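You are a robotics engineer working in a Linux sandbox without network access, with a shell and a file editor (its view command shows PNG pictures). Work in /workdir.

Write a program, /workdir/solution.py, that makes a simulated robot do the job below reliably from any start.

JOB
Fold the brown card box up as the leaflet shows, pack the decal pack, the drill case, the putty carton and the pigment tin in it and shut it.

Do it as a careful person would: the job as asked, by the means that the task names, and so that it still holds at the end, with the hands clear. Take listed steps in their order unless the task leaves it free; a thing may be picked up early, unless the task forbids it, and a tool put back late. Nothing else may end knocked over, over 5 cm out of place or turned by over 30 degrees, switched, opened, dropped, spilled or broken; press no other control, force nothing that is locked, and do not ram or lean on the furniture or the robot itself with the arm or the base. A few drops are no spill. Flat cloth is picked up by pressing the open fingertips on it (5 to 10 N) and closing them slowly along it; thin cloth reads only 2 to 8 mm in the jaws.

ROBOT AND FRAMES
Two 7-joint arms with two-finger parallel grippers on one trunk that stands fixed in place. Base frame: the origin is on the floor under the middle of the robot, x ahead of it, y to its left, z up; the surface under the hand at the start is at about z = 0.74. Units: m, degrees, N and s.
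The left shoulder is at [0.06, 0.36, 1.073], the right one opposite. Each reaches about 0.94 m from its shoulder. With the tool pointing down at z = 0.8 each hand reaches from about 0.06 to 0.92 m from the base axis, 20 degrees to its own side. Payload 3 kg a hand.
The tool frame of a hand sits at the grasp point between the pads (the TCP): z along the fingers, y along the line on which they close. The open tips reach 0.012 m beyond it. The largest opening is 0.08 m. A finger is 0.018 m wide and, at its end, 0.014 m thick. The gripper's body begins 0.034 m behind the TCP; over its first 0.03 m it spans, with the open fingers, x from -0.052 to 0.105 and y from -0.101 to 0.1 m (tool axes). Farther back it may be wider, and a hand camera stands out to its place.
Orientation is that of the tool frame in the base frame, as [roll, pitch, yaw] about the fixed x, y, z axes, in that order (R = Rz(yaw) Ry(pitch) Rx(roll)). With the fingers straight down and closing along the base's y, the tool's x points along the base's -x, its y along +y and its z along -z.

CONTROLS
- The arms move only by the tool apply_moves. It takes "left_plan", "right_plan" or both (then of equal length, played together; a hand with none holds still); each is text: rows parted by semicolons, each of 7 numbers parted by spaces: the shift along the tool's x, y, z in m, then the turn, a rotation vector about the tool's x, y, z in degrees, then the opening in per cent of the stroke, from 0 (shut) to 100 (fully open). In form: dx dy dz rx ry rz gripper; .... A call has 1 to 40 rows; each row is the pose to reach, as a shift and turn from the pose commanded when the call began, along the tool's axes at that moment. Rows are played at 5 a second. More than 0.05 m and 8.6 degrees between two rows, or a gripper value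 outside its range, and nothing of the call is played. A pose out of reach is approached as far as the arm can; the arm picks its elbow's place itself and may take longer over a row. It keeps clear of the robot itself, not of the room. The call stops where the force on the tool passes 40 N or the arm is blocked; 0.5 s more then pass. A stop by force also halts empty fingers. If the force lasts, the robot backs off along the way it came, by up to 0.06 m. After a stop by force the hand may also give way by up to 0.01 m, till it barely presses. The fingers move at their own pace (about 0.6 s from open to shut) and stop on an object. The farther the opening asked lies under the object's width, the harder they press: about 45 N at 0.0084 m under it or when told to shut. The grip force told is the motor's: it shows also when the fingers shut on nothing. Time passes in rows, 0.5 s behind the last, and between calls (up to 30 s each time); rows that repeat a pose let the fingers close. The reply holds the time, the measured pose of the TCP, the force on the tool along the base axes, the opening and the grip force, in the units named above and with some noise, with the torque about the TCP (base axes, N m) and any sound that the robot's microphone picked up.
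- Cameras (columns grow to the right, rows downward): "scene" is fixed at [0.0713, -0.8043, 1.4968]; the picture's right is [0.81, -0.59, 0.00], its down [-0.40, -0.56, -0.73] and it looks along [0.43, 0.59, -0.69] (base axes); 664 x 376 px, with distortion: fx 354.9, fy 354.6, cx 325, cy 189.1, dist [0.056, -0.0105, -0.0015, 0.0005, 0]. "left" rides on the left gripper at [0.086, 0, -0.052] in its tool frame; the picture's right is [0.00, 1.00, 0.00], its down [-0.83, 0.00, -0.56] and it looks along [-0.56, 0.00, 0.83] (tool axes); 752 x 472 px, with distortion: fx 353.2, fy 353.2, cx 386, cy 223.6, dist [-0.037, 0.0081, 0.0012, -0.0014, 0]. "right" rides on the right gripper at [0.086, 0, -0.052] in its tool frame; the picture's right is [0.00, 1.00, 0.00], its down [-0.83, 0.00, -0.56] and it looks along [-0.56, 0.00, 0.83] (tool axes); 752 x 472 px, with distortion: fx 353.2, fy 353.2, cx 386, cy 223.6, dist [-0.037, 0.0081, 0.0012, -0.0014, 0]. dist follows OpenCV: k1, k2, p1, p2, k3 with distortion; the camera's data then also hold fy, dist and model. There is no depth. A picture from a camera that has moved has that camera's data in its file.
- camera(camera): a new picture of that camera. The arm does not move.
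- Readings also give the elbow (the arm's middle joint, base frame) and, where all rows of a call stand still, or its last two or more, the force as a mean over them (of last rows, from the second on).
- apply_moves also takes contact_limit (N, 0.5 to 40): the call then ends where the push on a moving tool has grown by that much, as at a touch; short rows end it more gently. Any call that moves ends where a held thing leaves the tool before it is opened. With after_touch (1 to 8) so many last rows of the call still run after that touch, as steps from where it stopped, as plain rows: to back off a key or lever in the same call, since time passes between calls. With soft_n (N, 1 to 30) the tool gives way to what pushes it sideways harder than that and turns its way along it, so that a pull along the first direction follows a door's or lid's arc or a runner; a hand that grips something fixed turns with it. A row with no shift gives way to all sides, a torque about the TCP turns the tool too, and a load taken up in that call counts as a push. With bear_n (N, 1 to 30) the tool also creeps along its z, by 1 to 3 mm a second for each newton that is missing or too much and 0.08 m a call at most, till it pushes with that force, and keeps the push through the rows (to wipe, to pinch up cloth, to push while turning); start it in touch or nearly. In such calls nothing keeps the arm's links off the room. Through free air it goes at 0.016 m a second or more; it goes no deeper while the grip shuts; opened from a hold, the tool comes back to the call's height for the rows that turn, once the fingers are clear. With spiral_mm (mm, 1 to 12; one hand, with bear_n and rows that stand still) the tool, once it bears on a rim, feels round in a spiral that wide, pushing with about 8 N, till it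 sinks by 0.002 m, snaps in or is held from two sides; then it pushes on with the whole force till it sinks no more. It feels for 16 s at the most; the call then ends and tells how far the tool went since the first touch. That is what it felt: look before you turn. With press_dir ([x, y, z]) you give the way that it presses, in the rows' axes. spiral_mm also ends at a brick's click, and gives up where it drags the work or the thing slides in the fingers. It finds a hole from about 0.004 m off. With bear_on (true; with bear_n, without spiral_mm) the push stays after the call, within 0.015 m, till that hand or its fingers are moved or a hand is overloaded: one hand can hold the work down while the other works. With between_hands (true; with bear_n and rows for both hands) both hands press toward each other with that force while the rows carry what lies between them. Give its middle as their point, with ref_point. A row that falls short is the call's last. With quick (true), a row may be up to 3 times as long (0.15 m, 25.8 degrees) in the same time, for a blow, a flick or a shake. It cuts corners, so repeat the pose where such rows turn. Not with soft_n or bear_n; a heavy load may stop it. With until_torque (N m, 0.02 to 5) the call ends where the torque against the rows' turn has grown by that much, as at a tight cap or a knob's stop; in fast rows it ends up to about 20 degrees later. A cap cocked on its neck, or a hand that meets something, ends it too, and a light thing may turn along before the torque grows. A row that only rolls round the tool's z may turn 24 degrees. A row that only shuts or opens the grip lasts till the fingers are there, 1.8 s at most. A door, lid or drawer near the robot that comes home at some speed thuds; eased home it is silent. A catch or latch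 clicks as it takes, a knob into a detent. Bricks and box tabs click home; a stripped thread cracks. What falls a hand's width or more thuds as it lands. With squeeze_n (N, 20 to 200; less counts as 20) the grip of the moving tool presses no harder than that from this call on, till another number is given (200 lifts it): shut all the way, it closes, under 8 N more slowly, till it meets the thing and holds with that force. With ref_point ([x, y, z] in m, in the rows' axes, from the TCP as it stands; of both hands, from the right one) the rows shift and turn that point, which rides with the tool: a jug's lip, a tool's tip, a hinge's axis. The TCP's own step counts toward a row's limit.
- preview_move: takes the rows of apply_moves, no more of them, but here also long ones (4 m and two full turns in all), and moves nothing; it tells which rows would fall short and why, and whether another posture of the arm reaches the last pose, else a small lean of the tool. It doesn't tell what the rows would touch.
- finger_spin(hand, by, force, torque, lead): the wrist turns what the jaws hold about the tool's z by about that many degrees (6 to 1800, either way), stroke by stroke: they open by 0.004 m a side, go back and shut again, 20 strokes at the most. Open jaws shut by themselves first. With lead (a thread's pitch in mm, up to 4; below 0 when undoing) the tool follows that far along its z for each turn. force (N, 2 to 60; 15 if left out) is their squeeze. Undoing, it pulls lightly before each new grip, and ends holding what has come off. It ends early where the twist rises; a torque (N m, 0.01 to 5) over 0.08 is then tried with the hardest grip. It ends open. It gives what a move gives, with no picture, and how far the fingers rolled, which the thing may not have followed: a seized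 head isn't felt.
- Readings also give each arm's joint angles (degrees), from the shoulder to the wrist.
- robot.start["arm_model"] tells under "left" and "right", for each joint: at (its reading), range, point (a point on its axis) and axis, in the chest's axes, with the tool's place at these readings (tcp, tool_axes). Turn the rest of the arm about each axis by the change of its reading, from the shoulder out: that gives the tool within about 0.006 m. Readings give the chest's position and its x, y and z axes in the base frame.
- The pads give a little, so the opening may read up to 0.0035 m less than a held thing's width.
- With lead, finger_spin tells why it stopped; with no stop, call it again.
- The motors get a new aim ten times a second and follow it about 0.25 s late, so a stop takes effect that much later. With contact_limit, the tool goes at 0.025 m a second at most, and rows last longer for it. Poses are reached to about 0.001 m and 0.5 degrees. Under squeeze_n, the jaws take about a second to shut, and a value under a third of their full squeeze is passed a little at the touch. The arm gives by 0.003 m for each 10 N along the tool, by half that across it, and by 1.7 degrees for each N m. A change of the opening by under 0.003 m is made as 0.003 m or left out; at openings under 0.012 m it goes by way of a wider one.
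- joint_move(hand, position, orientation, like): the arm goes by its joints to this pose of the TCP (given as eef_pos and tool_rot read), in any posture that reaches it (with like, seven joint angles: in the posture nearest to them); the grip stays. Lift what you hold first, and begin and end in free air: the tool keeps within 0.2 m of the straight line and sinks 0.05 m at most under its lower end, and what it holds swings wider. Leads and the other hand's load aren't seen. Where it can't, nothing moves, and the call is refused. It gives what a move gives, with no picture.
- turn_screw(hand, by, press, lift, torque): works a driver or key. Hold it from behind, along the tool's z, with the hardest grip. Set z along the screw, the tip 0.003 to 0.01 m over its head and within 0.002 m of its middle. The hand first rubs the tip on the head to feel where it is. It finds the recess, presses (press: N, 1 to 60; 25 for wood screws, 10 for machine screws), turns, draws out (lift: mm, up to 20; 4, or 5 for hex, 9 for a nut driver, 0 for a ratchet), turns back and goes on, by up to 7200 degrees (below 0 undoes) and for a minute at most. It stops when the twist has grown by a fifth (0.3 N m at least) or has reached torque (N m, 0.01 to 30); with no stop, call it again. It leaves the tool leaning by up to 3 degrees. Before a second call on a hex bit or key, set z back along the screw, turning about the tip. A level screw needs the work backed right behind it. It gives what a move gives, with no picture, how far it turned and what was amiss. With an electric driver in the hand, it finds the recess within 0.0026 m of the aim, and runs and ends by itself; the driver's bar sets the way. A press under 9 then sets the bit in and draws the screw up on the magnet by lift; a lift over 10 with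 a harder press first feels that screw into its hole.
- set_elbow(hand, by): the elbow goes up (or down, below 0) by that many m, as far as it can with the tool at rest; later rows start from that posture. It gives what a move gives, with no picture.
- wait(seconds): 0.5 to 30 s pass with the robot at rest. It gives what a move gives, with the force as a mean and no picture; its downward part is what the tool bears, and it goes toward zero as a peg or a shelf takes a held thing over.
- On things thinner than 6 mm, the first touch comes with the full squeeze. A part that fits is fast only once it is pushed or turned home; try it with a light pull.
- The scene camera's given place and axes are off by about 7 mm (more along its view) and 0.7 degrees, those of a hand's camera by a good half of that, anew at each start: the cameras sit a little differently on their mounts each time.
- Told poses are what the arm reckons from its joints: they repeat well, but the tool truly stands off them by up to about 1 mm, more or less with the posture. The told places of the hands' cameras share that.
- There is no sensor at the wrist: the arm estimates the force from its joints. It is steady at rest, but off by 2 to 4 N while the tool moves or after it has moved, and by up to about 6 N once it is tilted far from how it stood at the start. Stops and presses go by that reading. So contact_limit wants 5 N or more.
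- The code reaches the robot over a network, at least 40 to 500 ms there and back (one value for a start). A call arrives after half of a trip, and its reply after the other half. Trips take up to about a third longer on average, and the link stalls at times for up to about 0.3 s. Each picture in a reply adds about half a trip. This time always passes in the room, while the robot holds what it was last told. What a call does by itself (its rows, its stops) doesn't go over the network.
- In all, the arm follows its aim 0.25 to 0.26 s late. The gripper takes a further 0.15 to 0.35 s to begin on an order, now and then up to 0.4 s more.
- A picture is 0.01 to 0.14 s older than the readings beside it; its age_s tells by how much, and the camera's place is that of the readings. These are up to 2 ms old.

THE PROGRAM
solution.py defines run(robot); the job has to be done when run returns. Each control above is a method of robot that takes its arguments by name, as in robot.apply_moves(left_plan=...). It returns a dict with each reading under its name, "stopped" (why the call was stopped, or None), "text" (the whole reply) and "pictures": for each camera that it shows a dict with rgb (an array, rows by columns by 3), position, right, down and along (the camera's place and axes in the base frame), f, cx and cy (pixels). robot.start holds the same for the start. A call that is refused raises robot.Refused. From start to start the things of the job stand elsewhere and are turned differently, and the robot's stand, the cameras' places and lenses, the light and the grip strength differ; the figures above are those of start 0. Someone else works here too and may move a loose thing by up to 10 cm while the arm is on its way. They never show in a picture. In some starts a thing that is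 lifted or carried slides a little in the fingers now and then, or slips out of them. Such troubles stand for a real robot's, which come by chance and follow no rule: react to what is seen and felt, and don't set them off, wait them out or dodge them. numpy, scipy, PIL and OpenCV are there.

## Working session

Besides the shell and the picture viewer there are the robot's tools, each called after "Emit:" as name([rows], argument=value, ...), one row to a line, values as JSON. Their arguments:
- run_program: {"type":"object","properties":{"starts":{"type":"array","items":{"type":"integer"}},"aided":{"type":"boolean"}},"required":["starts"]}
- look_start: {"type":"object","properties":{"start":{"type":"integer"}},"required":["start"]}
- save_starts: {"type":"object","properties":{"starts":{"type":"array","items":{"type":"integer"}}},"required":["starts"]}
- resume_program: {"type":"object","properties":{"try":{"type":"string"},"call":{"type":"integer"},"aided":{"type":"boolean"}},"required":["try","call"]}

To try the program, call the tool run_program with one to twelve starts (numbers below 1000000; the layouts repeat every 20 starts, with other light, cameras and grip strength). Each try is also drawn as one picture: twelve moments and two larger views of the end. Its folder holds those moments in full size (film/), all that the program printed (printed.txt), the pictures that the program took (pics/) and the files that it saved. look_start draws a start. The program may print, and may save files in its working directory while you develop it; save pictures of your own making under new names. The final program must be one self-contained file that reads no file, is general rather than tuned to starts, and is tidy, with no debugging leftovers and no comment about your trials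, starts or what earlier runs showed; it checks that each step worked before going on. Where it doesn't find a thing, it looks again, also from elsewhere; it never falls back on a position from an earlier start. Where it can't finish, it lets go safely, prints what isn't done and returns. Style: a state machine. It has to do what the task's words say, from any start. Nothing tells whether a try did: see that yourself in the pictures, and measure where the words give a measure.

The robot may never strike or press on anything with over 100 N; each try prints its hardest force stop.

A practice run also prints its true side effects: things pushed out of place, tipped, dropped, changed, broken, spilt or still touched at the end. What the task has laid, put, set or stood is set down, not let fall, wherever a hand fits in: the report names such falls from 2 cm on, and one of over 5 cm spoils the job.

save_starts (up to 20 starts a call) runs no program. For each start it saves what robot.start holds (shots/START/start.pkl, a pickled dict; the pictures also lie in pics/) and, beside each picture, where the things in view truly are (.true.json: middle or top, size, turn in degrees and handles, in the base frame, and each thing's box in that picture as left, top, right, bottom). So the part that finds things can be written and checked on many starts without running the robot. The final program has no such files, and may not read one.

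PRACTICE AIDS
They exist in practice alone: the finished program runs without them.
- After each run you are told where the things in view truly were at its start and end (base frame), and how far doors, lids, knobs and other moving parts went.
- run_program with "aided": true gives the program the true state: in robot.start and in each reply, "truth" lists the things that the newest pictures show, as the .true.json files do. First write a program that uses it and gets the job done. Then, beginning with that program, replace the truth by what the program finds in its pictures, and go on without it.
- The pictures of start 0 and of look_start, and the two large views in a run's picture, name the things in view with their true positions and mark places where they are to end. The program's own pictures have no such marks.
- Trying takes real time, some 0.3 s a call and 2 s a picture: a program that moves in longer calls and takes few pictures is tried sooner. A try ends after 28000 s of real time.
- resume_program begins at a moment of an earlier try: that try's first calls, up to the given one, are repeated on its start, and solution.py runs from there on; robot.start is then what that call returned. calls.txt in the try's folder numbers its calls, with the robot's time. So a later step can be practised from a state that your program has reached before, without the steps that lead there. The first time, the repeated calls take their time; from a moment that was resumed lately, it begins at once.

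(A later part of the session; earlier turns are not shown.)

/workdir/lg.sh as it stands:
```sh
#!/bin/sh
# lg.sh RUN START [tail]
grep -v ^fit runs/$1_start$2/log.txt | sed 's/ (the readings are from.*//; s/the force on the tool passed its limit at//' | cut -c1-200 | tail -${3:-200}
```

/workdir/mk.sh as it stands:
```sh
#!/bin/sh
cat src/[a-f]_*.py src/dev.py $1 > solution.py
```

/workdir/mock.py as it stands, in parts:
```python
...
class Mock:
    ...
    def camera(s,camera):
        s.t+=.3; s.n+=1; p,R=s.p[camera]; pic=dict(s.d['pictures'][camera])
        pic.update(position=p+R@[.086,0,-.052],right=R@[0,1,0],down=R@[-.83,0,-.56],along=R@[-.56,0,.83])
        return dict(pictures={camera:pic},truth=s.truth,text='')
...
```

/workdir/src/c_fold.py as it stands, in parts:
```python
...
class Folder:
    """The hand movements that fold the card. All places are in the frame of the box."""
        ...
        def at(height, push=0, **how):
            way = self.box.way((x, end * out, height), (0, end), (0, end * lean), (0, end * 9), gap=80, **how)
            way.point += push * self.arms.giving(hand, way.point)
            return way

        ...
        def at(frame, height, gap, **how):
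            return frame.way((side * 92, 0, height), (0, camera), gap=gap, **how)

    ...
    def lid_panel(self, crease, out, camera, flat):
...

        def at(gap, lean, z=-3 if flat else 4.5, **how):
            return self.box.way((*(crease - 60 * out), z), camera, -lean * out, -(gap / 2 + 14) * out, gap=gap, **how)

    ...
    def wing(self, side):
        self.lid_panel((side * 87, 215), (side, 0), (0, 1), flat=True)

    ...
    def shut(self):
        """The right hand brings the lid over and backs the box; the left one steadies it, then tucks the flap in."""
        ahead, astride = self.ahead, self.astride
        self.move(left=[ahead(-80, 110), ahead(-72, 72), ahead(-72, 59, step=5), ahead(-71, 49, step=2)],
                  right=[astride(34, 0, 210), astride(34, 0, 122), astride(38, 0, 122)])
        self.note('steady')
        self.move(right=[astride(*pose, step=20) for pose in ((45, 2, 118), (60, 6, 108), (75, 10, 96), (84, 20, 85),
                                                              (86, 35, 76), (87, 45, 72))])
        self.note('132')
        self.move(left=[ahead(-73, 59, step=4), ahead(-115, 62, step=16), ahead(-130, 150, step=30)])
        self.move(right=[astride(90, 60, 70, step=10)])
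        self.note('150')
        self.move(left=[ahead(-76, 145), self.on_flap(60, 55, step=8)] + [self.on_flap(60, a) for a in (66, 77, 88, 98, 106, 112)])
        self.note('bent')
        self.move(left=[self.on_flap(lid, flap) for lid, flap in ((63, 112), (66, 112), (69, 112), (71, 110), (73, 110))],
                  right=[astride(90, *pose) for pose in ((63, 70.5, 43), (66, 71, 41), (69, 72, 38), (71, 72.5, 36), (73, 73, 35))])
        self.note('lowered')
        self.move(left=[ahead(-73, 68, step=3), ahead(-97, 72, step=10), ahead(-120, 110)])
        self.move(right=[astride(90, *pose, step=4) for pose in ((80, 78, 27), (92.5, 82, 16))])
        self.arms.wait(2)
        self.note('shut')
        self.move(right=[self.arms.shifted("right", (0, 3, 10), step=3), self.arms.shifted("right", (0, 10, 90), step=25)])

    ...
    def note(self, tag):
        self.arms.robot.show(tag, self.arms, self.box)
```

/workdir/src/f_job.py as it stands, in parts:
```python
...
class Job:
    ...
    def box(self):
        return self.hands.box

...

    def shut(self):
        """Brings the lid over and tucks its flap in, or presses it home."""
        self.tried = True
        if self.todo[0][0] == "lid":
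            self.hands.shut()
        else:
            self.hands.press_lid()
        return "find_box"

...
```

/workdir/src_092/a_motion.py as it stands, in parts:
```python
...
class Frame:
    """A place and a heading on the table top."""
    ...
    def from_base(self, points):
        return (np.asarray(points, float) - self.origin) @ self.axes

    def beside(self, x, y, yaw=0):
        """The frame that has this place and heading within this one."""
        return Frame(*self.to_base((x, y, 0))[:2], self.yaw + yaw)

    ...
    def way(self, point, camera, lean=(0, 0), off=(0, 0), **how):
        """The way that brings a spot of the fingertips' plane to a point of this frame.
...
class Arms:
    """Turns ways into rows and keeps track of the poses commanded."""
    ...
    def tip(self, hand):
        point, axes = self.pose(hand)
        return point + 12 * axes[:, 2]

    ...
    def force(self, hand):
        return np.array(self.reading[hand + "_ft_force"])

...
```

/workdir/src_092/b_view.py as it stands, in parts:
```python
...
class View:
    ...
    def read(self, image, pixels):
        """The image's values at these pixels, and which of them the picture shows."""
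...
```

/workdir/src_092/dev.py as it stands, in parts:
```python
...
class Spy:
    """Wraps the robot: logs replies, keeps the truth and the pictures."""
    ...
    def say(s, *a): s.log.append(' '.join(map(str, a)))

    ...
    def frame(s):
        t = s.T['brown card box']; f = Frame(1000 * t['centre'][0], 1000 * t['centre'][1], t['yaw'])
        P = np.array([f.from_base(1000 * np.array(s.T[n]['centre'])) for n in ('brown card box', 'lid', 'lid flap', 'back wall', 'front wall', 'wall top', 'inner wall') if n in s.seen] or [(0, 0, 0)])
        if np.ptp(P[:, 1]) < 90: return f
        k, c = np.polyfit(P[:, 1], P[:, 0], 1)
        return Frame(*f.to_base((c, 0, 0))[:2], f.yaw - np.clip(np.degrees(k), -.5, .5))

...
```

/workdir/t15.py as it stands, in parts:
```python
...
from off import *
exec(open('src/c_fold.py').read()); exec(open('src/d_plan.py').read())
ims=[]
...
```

```bash
cd /workdir && for d in runs/08[4-9]_start* runs/09[0-3]_start*; do [ -f $d/log.txt ] && grep -q lowered $d/log.txt && { echo -n "$(basename $d): "; awk '/== shut \[\(.lid., 0/{n++} n==1' $d/log.txt | grep ' 150 \| bent \| lowered \| shut l\|trouble' | head -4| sed 's/#[0-9]* [0-9]*s //; s/ g[0-9]* F\[[^]]*\]//g; s/eb[+-]=[0-9]* //g; s/w[+-]=[0-9]* //g;s/150 l\[[^]]*\]/150/; s/shut l\[[^]]*\]/shut/' | tr '\n' ';'; echo; }; done 2>/dev/null | cut -c1-290
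```

```text
084_start60: 150 r[0 48 61] L=56 | box [0. -2.1 0.2] ;bent l[0 -56 93] r[0 49 60] B=85 L=67 fl=94 | box [0.5 0.9 -0.2] ;lowered l[0 -63 66] r[0 45 53] L=77;shut r[0 36 42] B=88 L=94 | box [0.5 -5.1 0.1] ;
084_start68: 150 r[0 46 60] L=57 | box [0.3 -2. 0. ] ;bent l[-1 -56 93] r[0 48 60] B=84 L=67 fl=98 | box [0.5 -0. -0. ] ;lowered l[0 -63 65] r[0 43 54] L=76 fl=100;shut r[0 35 43] B=88 L=93 | box [0.3 -6. 0.1] ;
084_start75: 150 r[0 46 61] L=55 | box [0.6 -3.8 0.2] ;bent l[-1 -56 93] r[0 48 61] B=84 L=66 fl=98 | box [1.3 0.1 -0.3] ;lowered l[0 -63 65] r[0 43 55] L=76;shut r[0 35 44] B=89 L=92 | box [1.3 -5. 0.1] ;
084_start76: 150 r[1 46 60] L=57 | box [-0.4 -3.5 0.1] ;bent l[-1 -55 93] r[1 47 60] B=84 L=66 fl=103 | box [-0.3 -0.6 -0. ] ;lowered l[-1 -62 64] r[1 42 54] L=76;shut r[1 34 42] B=88 L=94 | box [-0.9 -6.5 -0.1] ;
084_start77: 150 r[0 45 59] L=58 | box [-0.1 -2.3 0.2] ;bent l[-1 -56 92] r[0 47 59] B=85 L=67 fl=99 | box [0.4 -0.3 -0.2] ;lowered l[0 -62 64] r[-1 43 54] L=77 | box [0. 0.8 -0.3] ;shut r[0 34 42] B=89 L=94 | box [0.2 -5.4 -0. ] ;
092_start81: 150 r[-1 46 60] L=58 | box [0.6 -1.4 -0. ] ;bent l[0 -57 93] B=85 L=67 fl=98;lowered l[1 -64 66] r[-1 42 54] L=77 | box [0.9 0.6 -0.4] ;shut r[-2 34 42] B=88 L=94 | box [0.6 -6.5 -0.1] ;
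092_start87: 150 r[0 46 61] L=56 | box [-0.6 -4.7 0.5] ;bent l[-1 -56 93] r[0 48 60] B=84 L=67 fl=100 | box [-1.2 0.6 0.3] ;lowered l[-1 -62 65] r[-1 43 54] L=76 fl=102;shut r[0 35 43] B=88 L=94 | box [-1.8 -5.5 0.2] ;
092_start91: 150 r[1 45 60] L=57 | box [2.2 -3.5 0.2] ;bent l[0 -56 93] r[1 48 60] B=85 L=67 fl=96 | box [1.4 0.6 0.1] ;lowered l[-1 -64 65] r[1 43 54] L=77;shut r[1 35 42] S-=90 B=89 L=93 | box [0.7 -5.4 -0.2] ;
092_start92: 150 r[0 46 60] L=58 | box [-0.4 -2.5 0.9] ;bent l[0 -56 92] B=84 L=67 fl=98 | box [-0.2 0.5 0.2] ;lowered l[0 -64 65] r[0 43 54] L=77;shut r[1 35 43] B=88 L=94 | box [0.4 -6.5 0. ] ;
092_start93: 150 r[0 46 60] L=58 | box [0.3 -1.3 -0.1] ;bent l[0 -56 93] r[0 47 60] B=84 L=67 fl=98;lowered l[1 -63 66] r[-1 42 54] L=76 fl=100;shut r[0 34 43] B=89 L=93 | box [-0.7 -5.2 -0. ] ;
092_start94: 150 r[1 46 60] L=58;bent l[1 -56 93] r[1 48 59] B=85 L=68 fl=94;lowered l[1 -64 65] r[0 43 54] L=77 fl=96;shut r[0 35 43] B=88 L=93 | box [1. -5.4 0.1] ;
092_start96: 150 r[0 47 59] L=58 | box [0. -2.6 0.4] ;bent l[0 -56 93] r[0 48 58] B=85 L=68 fl=96 | box [-0. 1.4 -0.1] ;lowered l[0 -64 65] r[0 43 53] L=78;shut r[0 35 42] S-=90 B=89 L=94 | box [-0.3 -5.6 0.3] ;
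093_start102: 150 r[0 46 62] L=56 | box [-0.4 -2.5 0.7] ;bent l[-1 -56 92] r[0 47 60] B=84 L=66 fl=100 | box [-0.7 -1.3 0.2] ;lowered l[0 -64 65] r[0 42 55] L=76;shut r[0 34 44] B=88 L=93 | box [-1.1 -6.4 0.5] ;
093_start105: 150 r[0 47 62] L=55 | box [-0.7 -2.8 0.6] ;bent l[0 -56 93] r[0 48 61] B=84 L=65 fl=100 | box [-1.2 0.3 0.2] ;lowered l[0 -62 64] r[-1 43 56] L=74 fl=103;shut r[-1 36 48] B=90 L=86 fl=28 | box [-2.1 -3.6 0.4] ;
093_start108: 150 r[0 46 58] L=58 | box [0.4 -2.9 -0.1] ;bent l[1 -56 93] r[0 48 57] B=85 L=68 fl=94 | box [0.2 1.1 -0.2] ;lowered l[1 -63 65] r[0 43 52] L=78 fl=97;shut r[0 36 42] B=89 L=94 | box [-0. -5.9 -0.3] ;
093_start117: 150 r[0 47 58] L=59 | box [0.5 -2. 0.2] ;bent l[1 -56 92] r[0 47 58] B=85 L=68 fl=96 | box [-0.5 0.3 0.1] ;lowered l[0 -64 65] r[-1 43 52] L=78;shut r[0 35 42] S-=90 B=89 L=94 | box [-0.6 -4.8 -0.2] ;
093_start118: 150 r[-1 45 60] L=58 | box [-0.2 -3.5 0.1] ;bent l[-1 -57 92] r[-1 48 60] B=84 L=67 fl=97 | box [0.1 -0.5 0.2] ;lowered l[0 -64 65] r[-1 43 54] L=76;shut r[-1 35 43] B=89 L=93 | box [-0.1 -6.5 -0. ] ;
093_start119: 150 r[0 45 60] L=57 | box [-0.3 -3.8 1. ] ;bent l[0 -56 92] r[0 47 60] B=84 L=67 fl=100 | box [-0.2 0.2 0.1] ;lowered l[0 -63 65] r[0 42 54] L=76;shut r[0 34 43] B=89 L=92 | box [-0.5 -6.8 -0. ] ;
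093_start123: 150 r[0 45 61] L=55 | box [-0.5 -5.3 -0.2] ;bent l[-1 -56 93] r[0 47 60] B=84 L=66 fl=99 | box [-1. -0.3 -0. ] ;lowered l[-1 -63 65] r[-1 43 55] L=76 fl=101;trouble l[-1 -123 110] r[-2 37 61] B=89 L=72 fl=56 | box [0.1 -8.4 0.3] ;
093_start126: 150 r[2 46 60] L=57 | box [-0.8 -2.4 1.2] ;bent l[1 -56 92] r[2 48 59] B=84 L=66 fl=98 | box [-0.7 0.6 0.2] ;lowered l[0 -63 64] r[1 43 54] L=76;shut r[1 35 43] B=89 L=92 | box [-0.8 -6.5 0. ] ;
```

```bash
cd /workdir && for s in 119 123 126; do echo "--- $s"; ./lg.sh 093 $s 600 | grep -B9 -A6 "!! a move ended early (stopped in row [34] (right hand):  40" | cut -c1-170 | grep -v '>>' | head -42; done; ./lg.sh 093 108 600 | grep -B5 -A10 "nothing of the right"
```

```text
--- 119
#118 308s gripped l[0 -129 29] g3 F[-1 3 2] I=16
#120 313s swung l[0 -62 81] g3 F[-2 -3 0] r[1 199 5] g80 F[0 3 20] F=88 T=20 I=2 B=2 | box [-0.8 0.4 0.1] 2
#122 320s rolled l[-1 -7 51] g51 F[0 -7 13] F=91 T=73 I=33
#125 326s fold seen l[2 -74 191] g80 F[1 -2 0] F=51 T=39 I=16 B=-0 | box [0.1 -2.8 0.5] 
  misread T 51/39 I 4/16
== fold [('inner wall', 0)] [ 492 -240  188]
#126 336s over l[0 -55 45] g51 F[-1 -2 5] F=91 T=75 I=32
!! a move ended early (stopped in row 3 (right hand):  40 N
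#128 340s trouble l[-2 -62 26] g19 F[-1 0 4] r[0 196 5] g80 F[2 1 5] ef+=90 ef-=90 T=93 I=68 | box [-0.7 1.4 0.3] 
== back_off [('inner wall', 0)] [ 492 -240  188]
#135 356s find_box seen l[0 -72 190] g80 F[-1 0 0] r[1 189 170] g80 F[1 -2 1] S+=89 F=52 T=53 I=32 | box [-0.4 -1.5 0.3] 
  misread T 6/53 I 77/32
!! not made ('inner wall', 0) 0 {'F': 55, 'T': 6, 'I': 77, 'S-': 88, 'S+': 89}
#140 371s hold seen l[0 -70 190] g80 F[-1 -1 0] r[0 197 5] g80 F[-4 0 20]
--- 123
untwist right [  30    5  -42  141   -7   32 -105] [   4    4  -15  141  -12   32 -102]
#145 402s grip seen l[1 -69 36] g9 F[-1 1 1] r[1 248 161] g80 F[-1 0 0] | box [-0.1 -0.3 0.1] 
== fold [('wing', 1)] [ 489 -227  551]
#149 420s held r[48 216 5] g27 F[4 1 16] w+=172
untwist right [-93  29  81 137 -53  48 -75] [  -4    4   -7  140  -12   32 -103]
#153 428s fold seen r[2 251 160] g80 F[-1 -1 0]
#156 434s grip seen l[1 -69 36] g9 F[-2 1 0] r[0 248 160] g80 F[-2 0 -1]
== fold [('wing', -1)] [ 500 -181  182]
!! a move ended early (stopped in row 3 (right hand):  40 N
#159 441s trouble r[-79 215 4] g70 F[-1 2 1] w-=40 | box [-0.3 -2.3 0.5] 
== back_off [('wing', -1)] [ 500 -181  182]
#165 452s find_box seen l[0 -70 190] g80 F[-2 2 0] r[0 251 161] g79 F[-2 0 -1] w+=100 w-=17 | box [-0.2 -0.6 -0.1] 
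!! not made ('wing', -1) 2 {'w-': 16}
#166 462s tray l[-1 -67 36] g9 F[0 0 1] | box [-0.3 1.4 -0.2] 
#168 464s grip seen | box [0.5 -1.2 -0. ] 
--- 126
#138 324s more
#139 325s more l[0 -71 15] g9 F[0 0 16]
#140 326s more l[0 -71 15] g9 F[1 -2 20] T=81 I=100
#143 332s fold seen l[-1 -68 191] g80 F[1 1 -1]
#144 341s tray l[0 -68 36] g9 F[1 -2 0]
#146 343s grip seen r[0 249 160] g80 F[2 -1 0] | box [-0.5 0.8 0.3] 
== fold [('wing', 1)] [ 503 -222  188]
!! a move ended early (stopped in row 3 (right hand):  40 N
#149 350s trouble r[79 216 3] g77 F[1 1 0] w+=29
== back_off [('wing', 1)] [ 503 -222  188]
untwist right [  71   32  -80  138   39   40 -135] [  2   4 -13 140 -12  32 -99]
#156 363s find_box seen l[-1 -69 191] g80 F[2 -1 1] r[2 251 161] g77 F[0 -1 -1] w+=13
!! not made ('wing', 1) 2 {'w+': 12}
#157 372s tray l[0 -68 36] g9 F[1 0 1]
#159 373s grip seen r[1 251 159] g77 F[1 -1 0]
== fold [('wing', 1)] [ 503 -220  188]
!! a move ended early (stopped in row 4 (right hand):  40 N
#162 381s trouble r[77 215 4] g73 F[4 1 0] w+=34 | box [-1.7 0.4 0.7] 
== back_off [('wing', 1)] [ 503 -220  188]
untwist right [-91  28  79 137 -51  47 -72] [ -1   4 -10 140 -12  33 -99]
#169 395s find_box seen l[0 -70 190] g80 F[0 1 0] r[1 250 161] g80 F[1 1 -2] w+=15 | box [-0.6 0.5 0.4] 
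!! not made ('wing', 1) 2 {'w+': 15}
#170 402s tray l[0 -67 37] g9 F[2 0 1]
#222 516s put seen l[-1 -60 190] g80 F[-3 0 1]
  sight  dec[-1  1]1 z3/3 dri[0 0]0 z3/3 pig[ 2 -0]0 z3/3
== pick [('putty carton', 0)] [ 544 -188  182]
  sight  pig[ 3 -1]0 z3/3 put[-0  1]0 z8/8
#227 524s taken l[-79 -354 18] g0 F[0 0 0]
!! nothing of the right width is in the fingers
#227 524s trouble
== back_off [('putty carton', 0)] [ 544 -188  182]
#233 533s find_box seen l[1 -60 192] g80 F[-2 0 0] r[-2 353 126] g80 F[-2 -2 0]
== pick [('putty carton', 0)] [ 544 -188  182]
  sight  pig[4 0]0 z3/3 put[1 2]0 z8/8
  sight  pig[2 3]0 z3/3 put[-1  2]0 z8/8
#240 544s taken l[-2 -367 18] g25 F[-2 0 1]
#243 549s put seen l[-15 44 89] g25 F[0 1 2] | box [1.4 3. 0.5] 
#245 554s set l[-14 41 13] g25 F[-1 0 1] | box [0.7 1.2 0.5] 
#248 559s put seen l[0 -61 191] g80 F[-2 0 2]
```

```bash
cd /workdir && cat e28.py; sed -n 144,150p runs/093_start126/calls.txt | cut -c1-200; for d in runs/08[4-9]_start* runs/09[0-3]_start*; do [ -f $d/log.txt ] && { echo -n "$(basename $d): "; grep -A3 "== fold \[('wing" $d/log.txt | grep -o "== fold.*\|held r.*\|trouble" | sed "s/== fold \[('wing', //; s/)\]//; s/ | box.*//; s/held r\[[^]]*\] g[0-9]*//; s/ w[+-]=172//" | tr '\n' ' '; echo; }; done | cut -c1-220
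```

```text
OFF = (0, 0, 0)
def run(robot):
    spy = Spy(robot); arms = Arms(spy); h = Folder(arms)
    spy.camera(camera='left'); spy.camera(camera='right')
    h.box = spy.frame().beside(*OFF); h.note('start')
    get = lambda: [spy.T.get(n, {}).get('now', 0) for n in ('front wall', 'wall top', 'inner wall')]
    try:
        F, T, I = get()
        if F < 33:
            h.front_wall(F, F + T + I); h.move(left=[h.watch('left', 70)]); spy.camera(camera='left'); h.box = spy.frame().beside(*OFF); h.note('rest')
        if arms.tip('right')[2] > TABLE + 50:
            h.hold('right', 0, 205, 15, 21); h.box = spy.frame().beside(*OFF)
        spy.say('clicks', h.inner_wall(sum(get())), arms.reading['left_finger_force']); h.note('inner')
    except Trouble as e: spy.say('!!', e); h.note('trouble')
    finally: print('\n'.join(l[:150] for l in spy.log))
144 340.9 s apply_moves
145 343.0 s apply_moves
146 343.1 s camera
147 347.4 s apply_moves
148 349.2 s apply_moves
149 350.1 s apply_moves
150 352.5 s apply_moves
084_start60: 1 [ 470 -262  192]  F[6 0 11] -1 [ 445 -231  180]  F[-2 1 13] == fold [('flap', 0 [ 445 -231  180] 
084_start68: 1 [ 546 -188  182]  F[4 4 11] -1 [ 546 -188  182]  F[-1 4 7] == fold [('flap', 0 [ 546 -188  182] 
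084_start70: 
084_start73: 
084_start74: 
084_start75: 1 [ 496 -244  188]  F[4 -1 16] -1 [ 496 -244  188]  F[0 -1 13] == fold [('flap', 0 [ 496 -245  188] 
084_start76: 1 [ 504 -223  189]  F[6 -1 16] -1 [ 504 -223  189]  F[-1 0 10] == fold [('flap', 0 [ 503 -223  189] 
084_start77: 1 [ 489 -246  191]  F[5 -1 14] -1 [ 490 -245  192]  F[-2 -2 11] == fold [('flap', 0 [ 489 -246  192] 
092_start81: 1 [ 460 -270  191] -1 [ 460 -270  192]  F[0 -1 10] == fold [('flap', 0 [ 460 -270  192] 
092_start87: 1 [ 482 -238  191]  F[4 1 16] -1 [ 482 -238  192]  F[-3 3 9] == fold [('flap', 0 [ 482 -238  191] 
092_start90: 1 [ 545 -179  182]  F[8 0 14] -1 [ 545 -180  183]  F[-2 0 9] == fold [('flap', 0 [ 544 -181  182] 
092_start91: 1 [ 535 -179  186]  F[2 0 13] -1 [ 536 -179  186] == fold [('flap', 0 [ 535 -179  185] 
092_start92: 1 [ 534 -207  182]  F[2 1 13] -1 [ 534 -208  182] == fold [('flap', 0 [ 533 -208  181] 
092_start93: 1 [ 551 -129  183] -1 [ 551 -129  183] == fold [('flap', 0 [ 550 -129  183] 
092_start94: 1 [ 545 -178  182] -1 [ 495 -179  180]  F[0 1 10] == fold [('flap', 0 [ 494 -179  180] 
092_start96: 1 [ 544 -180  183]  F[7 0 14] -1 [ 544 -181  183]  F[-2 -2 12] == fold [('flap', 0 [ 544 -180  182] 
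093_start102: 1 [ 506 -230  189]  F[3 -1 11] -1 [ 506 -230  189]  F[-3 0 7] == fold [('flap', 0 [ 506 -230  189] 
093_start105: 1 [ 495 -211  191]  F[2 2 11] -1 [ 495 -211  191]  F[-2 1 10] == fold [('flap', 0 [ 495 -211  191] 
093_start108: 1 [ 546 -189  182] -1 [ 547 -190  183]  F[-3 0 8] == fold [('flap', 0 [ 545 -189  182] 
093_start117: 1 [ 485 -229  191]  F[4 -2 15] -1 [ 486 -229  191]  F[1 -2 9] == fold [('flap', 0 [ 486 -230  191] 
093_start118: 1 [ 564 -181  185]  F[5 0 14] -1 [ 564 -181  185] == fold [('flap', 0 [ 564 -181  185] 
093_start119: 1 [ 493 -243  188]  F[4 2 17] -1 [ 494 -243  188]  F[1 1 13] == fold [('flap', 0 [ 493 -244  188] 
093_start123: 1 [ 489 -227  551]  F[4 1 16] -1 [ 500 -181  182] trouble -1 [ 501 -183  182]  F[-2 2 10] T=78 I=103 == fold [('flap', 0 [ 501 -183  182] 
093_start126: 1 [ 503 -222  188] trouble 1 [ 503 -220  188] trouble 1 [ 504 -221  188] -1 [ 503 -220  188] == fold [('flap', 0 [ 502 -220  188] 
```

```bash
cd /workdir && cat > e30.py <<'E'

def run(robot):
    spy = Spy(robot); arms = Arms(spy); h = Folder(arms)
    spy.camera(camera='left'); spy.camera(camera='right')
    h.box = h.gripped = Frame(503.3, -221.6, 188.4); arms.asked['left'] = 0; h.note('start')
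    move, n = h.move, [0]
    def slow(**a):
        n[0] += 1
        if n[0] == 3:
            for w in a['right'][:8]:
                move(right=[w]); h.note('row'); spy.say('   q', np.int32(arms.reading['right_joint angles']), 'asked', h.box.from_base(w.point + 12 * w.axes[:, 2]), 'is', h.box.from_base(arms.tip('right')), arms.force('right'), arms.reading['right_ft_torque'])
            a['right'] = a['right'][8:]
        move(**a); h.note('call'); spy.say('   q', np.int32(arms.reading['right_joint angles']), h.box.from_base(arms.tip('right')))
    h.move = slow
    try: h.wing(1)
    except Trouble as e: spy.say('!!', e); h.note('trouble')
    finally: print('\n'.join(l[:170] for l in spy.log))
E
./mk.sh e30.py
```

```text
(no output)
```

Emit:
resume_program(try="runs/093_start126", call=145, aided=true)

```text
start 126: the program ran to its end; ended at 368 s after 15 calls; force stops 0; side effects: swap box front is still touched; swap box inner is still touched; picture: runs/094_start126/film.png
truly, at the start (base frame, m): brown card box middle [0.51, -0.171, 0.741], turned -178.0 degrees; decal pack middle [0.425, 0.103, 0.756], turned 85.0 degrees; brown card box inside top [0.51, -0.173, 0.743], turned -178.0 degrees; drill case middle [0.49, 0.142, 0.756], turned 94.0 degrees; putty carton middle [0.357, 0.115, 0.757], turned 92.0 degrees; pigment tin middle [0.543, 0.076, 0.757], turned 89.0 degrees; brown card box left back ear middle [0.631, -0.264, 0.741], turned to 0.0 degrees (shut 90.0, open 0.0); brown card box back wall middle [0.514, -0.269, 0.741], turned to -0.0 degrees (shut 90.0, open 0.0); brown card box left lid wing middle [0.624, -0.361, 0.741], turned to 0.0 degrees (shut 90.0, open 0.0); brown card box left side middle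 [0.628, -0.166, 0.741], turned to -0.0 degrees (shut 90.0, open 0.0); brown card box lid middle [0.517, -0.362, 0.741], turned to 0.0 degrees (shut 90.0, open 0.0); box leaflet middle [0.82, -0.217, 0.873], turned -81.0 degrees; folded blue t-shirt middle [0.737, 0.39, 0.771], turned -89.0 degrees; brown card box lid flap middle [0.521, -0.451, 0.741], turned to 0.0 degrees (shut 90.0, open 0.0); brown card box right back ear middle [0.396, -0.273, 0.741], turned to 0.0 degrees (shut 90.0, open 0.0); brown card box left front ear middle [0.624, -0.069, 0.741], turned to -0.0 degrees (shut 90.0, open 0.0)
truly, at the end (base frame, m): brown card box middle [0.504, -0.222, 0.742], turned -171.0 degrees; brown card box inside top [0.504, -0.224, 0.743], turned -171.0 degrees; brown card box wall top middle [0.493, -0.155, 0.796], turned to 81.0 degrees (shut 90.0, open 0.0); brown card box inner wall middle [0.494, -0.158, 0.77], turned to 99.4 degrees (shut 90.0, open 0.0); brown card box front wall middle [0.493, -0.151, 0.769], turned to 89.6 degrees (shut 90.0, open 0.0); brown card box right lid wing middle [0.452, -0.427, 0.761], turned to 99.3 degrees (shut 90.0, open 0.0); brown card box lid middle [0.534, -0.411, 0.742], turned to 0.0 degrees (shut 90.0, open 0.0); brown card box right side middle [0.413, -0.237, 0.768], turned to 88.8 degrees (shut 90.0, open 0.0); brown card box left side middle [0.595, -0.208, 0.768], turned to 88.8 degrees (shut 90.0, open 0.0); brown card box lid flap middle [0.548, -0.498, 0.742], turned to 1.3 degrees (shut 90.0, open 0.0); brown card box right back ear middle [0.452, -0.297, 0.769], turned to 93.8 degrees (shut 90.0, open 0.0); brown card box left back ear middle [0.576, -0.278, 0.769], turned to 93.6 degrees (shut 90.0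, open 0.0); brown card box back wall middle [0.519, -0.319, 0.742], turned to 0.2 degrees (shut 90.0, open 0.0); brown card box left lid wing middle [0.64, -0.398, 0.742], turned to 0.6 degrees (shut 90.0, open 0.0); supplies board middle [0.449, 0.113, 0.744], turned 89.0 degrees; box leaflet middle [0.82, -0.217, 0.873], turned -81.0 degrees
truly, parts that move: brown card box left back ear turns from 90 (shut) to 0 (open) degrees: 0 at the start, -29.8 to 163.2 on the way, 93.6 at the end; brown card box back wall turns from 90 (shut) to 0 (open) degrees: -0 at the start, -0.2 to 2.5 on the way, 0.2 at the end; brown card box left lid wing turns from 90 (shut) to 0 (open) degrees: 0 at the start, 0 to 0.7 on the way, 0.6 at the end; brown card box left side turns from 90 (shut) to 0 (open) degrees: -0 at the start, -0 to 149 on the way, 88.8 at the end; brown card box lid turns from 90 (shut) to 0 (open) degrees: 0 at the start, -0.8 to 0.3 on the way, 0 at the end; brown card box lid flap turns from 90 (shut) to 0 (open) degrees: 0 at the start, 0 to 1.4 on the way, 1.3 at the end; brown card box right back ear turns from 90 (shut) to 0 (open) degrees: 0 at the start, -36.4 to 163.2 on the way, 93.8 at the end; brown card box left front ear turns from 90 (shut) to 0 (open) degrees: -0 at the start, -29.5 to 161.6 on the way, 89.6 at the end
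#2 343s start l[-1 -67 36] g9 F[1 0 -1] r[0 250 160] g80 F[2 -1 0] S+=89 S-=89 eb+=94 eb-=94 ef+=90 ef-=90 F=90 T=81 I=99 | box [-0.8 1.5 0.1] 
#3 347s call l[0 -73 36] g9 F[1 1 -1] r[79 216 21] g80 F[2 0 -1] | box [-0.3 -0.5 0.4] 7
   q [  49   32  -49  148  116   26 -203] [ 78.5 215.9  20.5]
#4 349s call l[0 -69 37] g9 F[3 -3 0] r[81 216 2] g80 F[2 2 14] w+=29
   q [  48   37  -47  145   75   26 -163] [ 80.8 215.9   2.4]
#5 350s row r[80 216 3] g77 F[4 0 12] w+=34
   q [  49   37  -48  144   72   28 -160] asked [ 79.2 215.   -1.2] is [ 79.5 215.9   3.3] [-4.1 -0.8 12.4] [0.25, -0.96, -0.06]
#6 352s row r[77 216 3] g73 F[6 1 13] w+=37
   q [  49   37  -48  144   71   28 -160] asked [ 77.4 215.   -1.2] is [ 77.3 216.3   3.4] [-6. -2. 13.] [0.31, -1.07, -0.07]
#7 353s row r[76 216 4] g70 F[6 1 12] w+=43
   q [  50   38  -49  143   69   29 -158] asked [ 75.5 215.   -0.3] is [ 75.8 216.2   4. ] [-6.2 -2.2 12.1] [0.16, -1.13, 0.1]
#8 354s row r[74 216 5] g67 F[6 0 11] w+=50
   q [  50   39  -50  143   66   30 -155] asked [ 73.6 215.    0.8] is [ 74.1 216.2   4.9] [-5.5 -0.9 10.9] [0.22, -1.02, 0.03]
#9 356s row r[72 216 6] g63 F[4 0 11] w+=59
   q [  51   39  -50  142   64   33 -153] asked [ 71.7 215.    1.8] is [ 71.9 216.2   6. ] [-4. -1. 11.] [0.23, -1.04, 0.04]
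#10 357s row r[70 217 7] g59 F[4 2 11] w+=68
   q [  51   40  -52  141   61   35 -150] asked [ 69.8 215.    3.1] is [ 70.1 216.5   7.2] [-4.2 -2.2 10.9] [0.21, -1.06, -0.23]
#11 358s row r[68 216 9] g56 F[4 2 13] w+=78
   q [  52   42  -53  139   57   38 -147] asked [ 67.7 215.    4.6] is [ 67.7 216.4   8.9] [-4.2 -2.2 12.6] [0.13, -1.0, -0.29]
#12 359s row r[65 217 10] g52 F[6 1 13] w+=88
   q [  53   43  -54  138   54   41 -145] asked [ 65.6 215.    6. ] is [ 65.4 216.7  10. ] [-5.3 -2.  13.2] [0.11, -1.05, -0.17]
#13 362s call r[48 216 5] g27 F[4 0 17] w+=172 | box [-1.3 0.6 0.7] 
   q [  49   40  -49  139   66   31 -154] [ 47.5 215.8   5.3]
#14 366s held
#15 368s call r[54 215 70] g26 F[2 -1 -1] w+=99
   q [  61   30  -63  146   55   32 -148] [ 54.4 215.2  69.8]
```

```bash
cd /workdir && cat > e30.py <<'E'

def run(robot):
    spy = Spy(robot); arms = Arms(spy); h = Folder(arms)
    h.box = h.gripped = Frame(503.3, -221.6, 188.4); arms.asked['left'] = 0
    move = h.move
    def logged(**a):
        try: move(**a)
        finally: h.note('call'); spy.say('   q', np.int32(arms.reading['right_joint angles']), h.box.from_base(arms.tip('right')), arms.reading['right_finger_force'])
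    h.move = logged
    try: h.wing(1)
    except Trouble as e: spy.say('!!', e); spy.say(arms.heard.replace('\n', ' | ')[:900]); print(spy.log.pop())
    finally: print('\n'.join(l[:170] for l in spy.log))
E
./mk.sh e30.py
```

```text
(no output)
```

Emit:
resume_program(try="runs/093_start126", call=145, aided=true)

```text
start 126: the program ran to its end; ended at 350 s after 3 calls; force stops 1, the hardest at 40 N; side effects: swap box front is still touched; swap box inner is still touched; swap box lid is still touched; swap box right dust is still touched; picture: runs/095_start126/film.png
truly, at the start (base frame, m): brown card box middle [0.51, -0.171, 0.741], turned -178.0 degrees; decal pack middle [0.425, 0.103, 0.756], turned 85.0 degrees; brown card box inside top [0.51, -0.173, 0.743], turned -178.0 degrees; drill case middle [0.49, 0.142, 0.756], turned 94.0 degrees; putty carton middle [0.357, 0.115, 0.757], turned 92.0 degrees; pigment tin middle [0.543, 0.076, 0.757], turned 89.0 degrees; brown card box left back ear middle [0.631, -0.264, 0.741], turned to 0.0 degrees (shut 90.0, open 0.0); brown card box back wall middle [0.514, -0.269, 0.741], turned to -0.0 degrees (shut 90.0, open 0.0); brown card box left lid wing middle [0.624, -0.361, 0.741], turned to 0.0 degrees (shut 90.0, open 0.0); brown card box left side middle [0.628, -0.166, 0.741], turned to -0.0 degrees (shut 90.0, open 0.0); brown card box lid middle [0.517, -0.362, 0.741], turned to 0.0 degrees (shut 90.0, open 0.0); box leaflet middle [0.82, -0.217, 0.873], turned -81.0 degrees; folded blue t-shirt middle [0.737, 0.39, 0.771], turned -89.0 degrees; brown card box lid flap middle [0.521, -0.451, 0.741], turned to 0.0 degrees (shut 90.0, open 0.0); brown card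 box right back ear middle [0.396, -0.273, 0.741], turned to 0.0 degrees (shut 90.0, open 0.0); brown card box left front ear middle [0.624, -0.069, 0.741], turned to -0.0 degrees (shut 90.0, open 0.0)
truly, at the end (base frame, m): brown card box middle [0.504, -0.221, 0.742], turned -171.0 degrees; brown card box inside top [0.505, -0.222, 0.743], turned -171.0 degrees; brown card box wall top middle [0.494, -0.153, 0.796], turned to 81.0 degrees (shut 90.0, open 0.0); brown card box inner wall middle [0.494, -0.156, 0.77], turned to 99.4 degrees (shut 90.0, open 0.0); brown card box front wall middle [0.493, -0.15, 0.769], turned to 89.7 degrees (shut 90.0, open 0.0); brown card box right lid wing middle [0.431, -0.429, 0.752], turned to 29.9 degrees (shut 90.0, open 0.0); brown card box lid middle [0.534, -0.41, 0.742], turned to -0.0 degrees (shut 90.0, open 0.0); brown card box lid flap middle [0.548, -0.497, 0.742], turned to 1.2 degrees (shut 90.0, open 0.0); brown card box right side middle [0.414, -0.235, 0.769], turned to 88.8 degrees (shut 90.0, open 0.0); brown card box left side middle [0.595, -0.207, 0.768], turned to 88.8 degrees (shut 90.0, open 0.0); brown card box back wall middle [0.52, -0.318, 0.742], turned to 0.1 degrees (shut 90.0, open 0.0); brown card box left back ear middle [0.577, -0.277, 0.769], turned to 93.6 degrees (shut 90.0, open 0.0); brown card box left lid wing middle [0.64, -0.396, 0.742], turned to 0.6 degrees (shut 90.0, open 0.0); supplies board middle [0.449, 0.113, 0.744], turned 89.0 degrees; box leaflet middle [0.82, -0.217, 0.873], turned -81.0 degrees
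truly, parts that move: brown card box left back ear turns from 90 (shut) to 0 (open) degrees: 0 at the start, 0 to 93.6 on the way, 93.6 at the end; brown card box back wall turns from 90 (shut) to 0 (open) degrees: -0 at the start, -2.3 to 0.3 on the way, 0.1 at the end; brown card box left lid wing turns from 90 (shut) to 0 (open) degrees: 0 at the start, 0 to 0.6 on the way, 0.6 at the end; brown card box left side turns from 90 (shut) to 0 (open) degrees: -0 at the start, -0 to 88.9 on the way, 88.8 at the end; brown card box lid turns from 90 (shut) to 0 (open) degrees: 0 at the start, -0.9 to 0 on the way, -0 at the end; brown card box lid flap turns from 90 (shut) to 0 (open) degrees: 0 at the start, 0 to 1.3 on the way, 1.2 at the end; brown card box right back ear turns from 90 (shut) to 0 (open) degrees: 0 at the start, 0 to 93.8 on the way, 93.8 at the end; brown card box left front ear turns from 90 (shut) to 0 (open) degrees: -0 at the start, -0 to -0 on the way, -0 at the end
time_s: 349.9 | left_eef_pos: [0.494, -0.153, 0.7883] | left_tool_rot: [-179.9, -0.2, -171.3] | left_ft_force: [-0.9, 0.8, -0.2] | left_ft_torque: [-0.18, -0.08, 0.04] | left_finger_gap: 0.0093 | left_finger_force: 30.7 | left_joint angles: [51.3, 44.1, -1.7, 97.1, 2.1, 38.9, 57.2] | left_elbow: [0.236, 0.1441, 1.243] | right_eef_pos: [0.456, -0.4463, 0.7548] | right_tool_rot: [-179.1, -0.5, -81.7] | right_ft_force: [-0.7, -0.4, 0.5] | right_ft_torque: [0.15, -0.48, -0.04] | right_finger_gap: 0.0765 | right_finger_force: 0.0 | right_joint angles: [48.8, 36.9, -47.1, 145.0, 75.8, 26.5, -164.0] | right_elbow: [0.26, -0.2232, 1.2919] | right joints allow a turn about the tool's z of: [280.0, -150.0] | chest position: [0.0001, 0.0, 1.0729] | chest axes: [[1.0, 0.0, 0.0], [0.0, 1.0, -0.0001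], [0.0, 0.0001, 1.0]] | stops so far: 1, the hardest at 40 N | stopped in row 2 (right hand): the force
#1 347s call l[0 -73 36] g9 F[1 1 -1] r[79 215 20] g80 F[2 1 -2] S+=89 S-=89 eb+=94 eb-=94 F=90 T=81 I=99 B=-2 | box [0.1 -0.6 0.1] 7
   q [  49   32  -49  148  116   26 -203] [ 78.5 215.3  20.4] 0.1
#2 349s call l[0 -69 36] g9 F[3 -3 1] r[81 216 2] g80 F[3 -1 15] B=0 w+=30
   q [  49   37  -47  144   75   27 -163] [ 80.6 215.6   2.4] 0.0
   >> 3 ['stopped in row 2 (right hand): the force on the tool passed its limit at 40 N (the readings are from after the stop); the commande']
#3 350s call r[79 215 3] g76 F[1 0 0] | box [-1.5 -0.5 0.5] 
   q [  48   36  -47  145   75   26 -164] [ 79.4 215.5   2.8] 0.0
!! a move ended early (stopped in row 2 (right hand): the force on the tool passed its limit at 40 N (the readings are from after the stop))
```

```bash
cd /workdir && python3 - <<'E'
p='src/c_fold.py'; s=open(p).read()
s=s.replace("""        def at(gap, lean, z=-3 if flat else 4.5, **how):
            return self.box.way(""","""        def at(gap, lean, z=None, **how):
            z = z or np.interp(gap, (52, 68), (-3 if flat else 4.5, 4.5))
            return self.box.way(""")
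old=s[s.index("    def shut(self):"):s.index("        self.note('132')")]
new='''    def shut(self, creased):
        """The right hand brings the lid over and backs the box; the left one steadies it, then tucks the flap in.

        creased: the lid may give before the back wall does, so the rear finger has to raise that wall.
        """
        ahead, astride = self.ahead, self.astride
        self.move(left=[ahead(-80, 110), ahead(-72, 72), ahead(-72, 59, step=5), ahead(-71, 49, step=2)],
                  right=[astride(34, 0, 210), astride(34, 0, 122), astride(38, 0, 122)])
        self.note('steady')
        over = ((50, 35, 90, 56), (54, 64, 82, 62), (64, 56, 82, 62), (76, 52, 80, 54), (87, 50, 74)) if creased else (
            (75, 10, 96), (84, 20, 85), (86, 35, 76), (87, 45, 72))
        self.move(right=[astride(*pose, step=20) for pose in ((45, 2, 118), (60, 6, 108), *over)])
'''
s=s.replace(old,new)
s=s.replace("""        self.note('lowered')
""","""        self.note('lowered')
        self.move(right=[astride(90, 77.5, 75, 30, step=3)])
        self.note('deeper')
""")
s=s.replace("((80, 78, 27), (92.5, 82, 16))","((82, 78, 25), (92.5, 82, 16))")
open(p,'w').write(s)
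p='src/f_job.py'; s=open(p).read()
s=s.replace("self.hands.shut()","self.hands.shut(creased=self.tries[self.todo[0]] > 1)")
open(p,'w').write(s)
E
./mk.sh e30.py
cat > e31.py <<'E'

def run(robot):
    spy = Spy(robot); arms = Arms(spy); h = Folder(arms)
    spy.camera(camera='left'); spy.camera(camera='right')
    h.box = spy.frame().beside(0, OFF); h.note('start')
    move = h.move
    def logged(**a):
        if CREASED and len(a.get('right', [])) == 7:
            for w in a['right']: move(right=[w]); h.note('row')
        else: move(**a)
    h.move = logged
    try: h.shut(CREASED); spy.camera(camera='left'); h.note('end')
    except Trouble as e: spy.say('!!', e); h.note('trouble')
    finally: print('\n'.join(l[:170] for l in spy.log))
OFF, CREASED = 0, True
E
```

```text
(no output)
```

Emit:
resume_program(try="runs/093_start126", call=145, aided=true)

```text
start 126: the program ran to its end; ended at 359 s after 5 calls; force stops 0; side effects: swap box front is still touched; swap box inner is still touched; picture: runs/096_start126/film.png
truly, at the start (base frame, m): brown card box middle [0.51, -0.171, 0.741], turned -178.0 degrees; decal pack middle [0.425, 0.103, 0.756], turned 85.0 degrees; brown card box inside top [0.51, -0.173, 0.743], turned -178.0 degrees; drill case middle [0.49, 0.142, 0.756], turned 94.0 degrees; putty carton middle [0.357, 0.115, 0.757], turned 92.0 degrees; pigment tin middle [0.543, 0.076, 0.757], turned 89.0 degrees; brown card box left back ear middle [0.631, -0.264, 0.741], turned to 0.0 degrees (shut 90.0, open 0.0); brown card box back wall middle [0.514, -0.269, 0.741], turned to -0.0 degrees (shut 90.0, open 0.0); brown card box left lid wing middle [0.624, -0.361, 0.741], turned to 0.0 degrees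 (shut 90.0, open 0.0); brown card box left side middle [0.628, -0.166, 0.741], turned to -0.0 degrees (shut 90.0, open 0.0); brown card box lid middle [0.517, -0.362, 0.741], turned to 0.0 degrees (shut 90.0, open 0.0); box leaflet middle [0.82, -0.217, 0.873], turned -81.0 degrees; folded blue t-shirt middle [0.737, 0.39, 0.771], turned -89.0 degrees; brown card box lid flap middle [0.521, -0.451, 0.741], turned to 0.0 degrees (shut 90.0, open 0.0); brown card box right back ear middle [0.396, -0.273, 0.741], turned to 0.0 degrees (shut 90.0, open 0.0); brown card box left front ear middle [0.624, -0.069, 0.741], turned to -0.0 degrees (shut 90.0, open 0.0)
truly, at the end (base frame, m): brown card box middle [0.504, -0.222, 0.742], turned -171.0 degrees; brown card box inside top [0.505, -0.224, 0.743], turned -171.0 degrees; brown card box wall top middle [0.494, -0.155, 0.796], turned to 81.0 degrees (shut 90.0, open 0.0); brown card box inner wall middle [0.494, -0.158, 0.77], turned to 99.4 degrees (shut 90.0, open 0.0); brown card box front wall middle [0.493, -0.151, 0.769], turned to 89.6 degrees (shut 90.0, open 0.0); brown card box right lid wing middle [0.45, -0.428, 0.761], turned to 92.9 degrees (shut 90.0, open 0.0); brown card box lid middle [0.535, -0.411, 0.742], turned to 0.0 degrees (shut 90.0, open 0.0); brown card box right side middle [0.413, -0.237, 0.768], turned to 88.8 degrees (shut 90.0, open 0.0); brown card box left side middle [0.595, -0.208, 0.768], turned to 88.8 degrees (shut 90.0, open 0.0); brown card box lid flap middle [0.549, -0.498, 0.742], turned to 1.1 degrees (shut 90.0, open 0.0); brown card box right back ear middle [0.453, -0.298, 0.769], turned to 93.8 degrees (shut 90.0, open 0.0); brown card box left back ear middle [0.577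, -0.278, 0.769], turned to 93.6 degrees (shut 90.0, open 0.0); brown card box back wall middle [0.52, -0.319, 0.742], turned to 0.1 degrees (shut 90.0, open 0.0); brown card box left lid wing middle [0.641, -0.397, 0.742], turned to 0.8 degrees (shut 90.0, open 0.0); supplies board middle [0.449, 0.113, 0.744], turned 89.0 degrees; box leaflet middle [0.82, -0.217, 0.873], turned -81.0 degrees
truly, parts that move: brown card box left back ear turns from 90 (shut) to 0 (open) degrees: 0 at the start, 0 to 93.6 on the way, 93.6 at the end; brown card box back wall turns from 90 (shut) to 0 (open) degrees: -0 at the start, -2.2 to 0.2 on the way, 0.1 at the end; brown card box left lid wing turns from 90 (shut) to 0 (open) degrees: 0 at the start, 0 to 0.8 on the way, 0.8 at the end; brown card box left side turns from 90 (shut) to 0 (open) degrees: -0 at the start, -0 to 88.9 on the way, 88.8 at the end; brown card box lid turns from 90 (shut) to 0 (open) degrees: 0 at the start, -0.9 to 0 on the way, 0 at the end; brown card box lid flap turns from 90 (shut) to 0 (open) degrees: 0 at the start, 0 to 1.1 on the way, 1.1 at the end; brown card box right back ear turns from 90 (shut) to 0 (open) degrees: 0 at the start, 0 to 93.8 on the way, 93.8 at the end; brown card box left front ear turns from 90 (shut) to 0 (open) degrees: -0 at the start, -0 to -0 on the way, -0 at the end
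#1 347s call l[0 -74 36] g9 F[1 1 -1] r[79 216 20] g80 F[2 1 -2] S+=89 S-=89 eb+=94 eb-=94 F=90 T=81 I=99 B=-2 | box [-0.3 -0.5 0.3] 7
   q [  50   32  -49  148  116   26 -203] [ 78.8 215.5  20.3] 0.1
#2 349s call l[0 -68 36] g9 F[1 -1 2] r[81 216 5] g80 F[1 0 0] B=0 w+=30
   q [  50   37  -48  145   72   27 -161] [ 81.5 215.8   5.3] 0.0
#3 354s call r[45 215 7] g28 F[1 0 17] w+=162 | box [-3.5 -0. 2.8] 
   q [  49   40  -49  139   65   32 -154] [ 45.  215.5   6.7] 6.4
#4 357s held
#5 359s call r[55 215 70] g26 F[0 -1 0] w+=93 | box [-1. 0.5 0.8] 
   q [  61   30  -63  146   56   33 -148] [ 54.9 214.7  69.7] 0.2
```

```bash
cd /workdir && ./mk.sh e31.py
```

```text
(no output)
```

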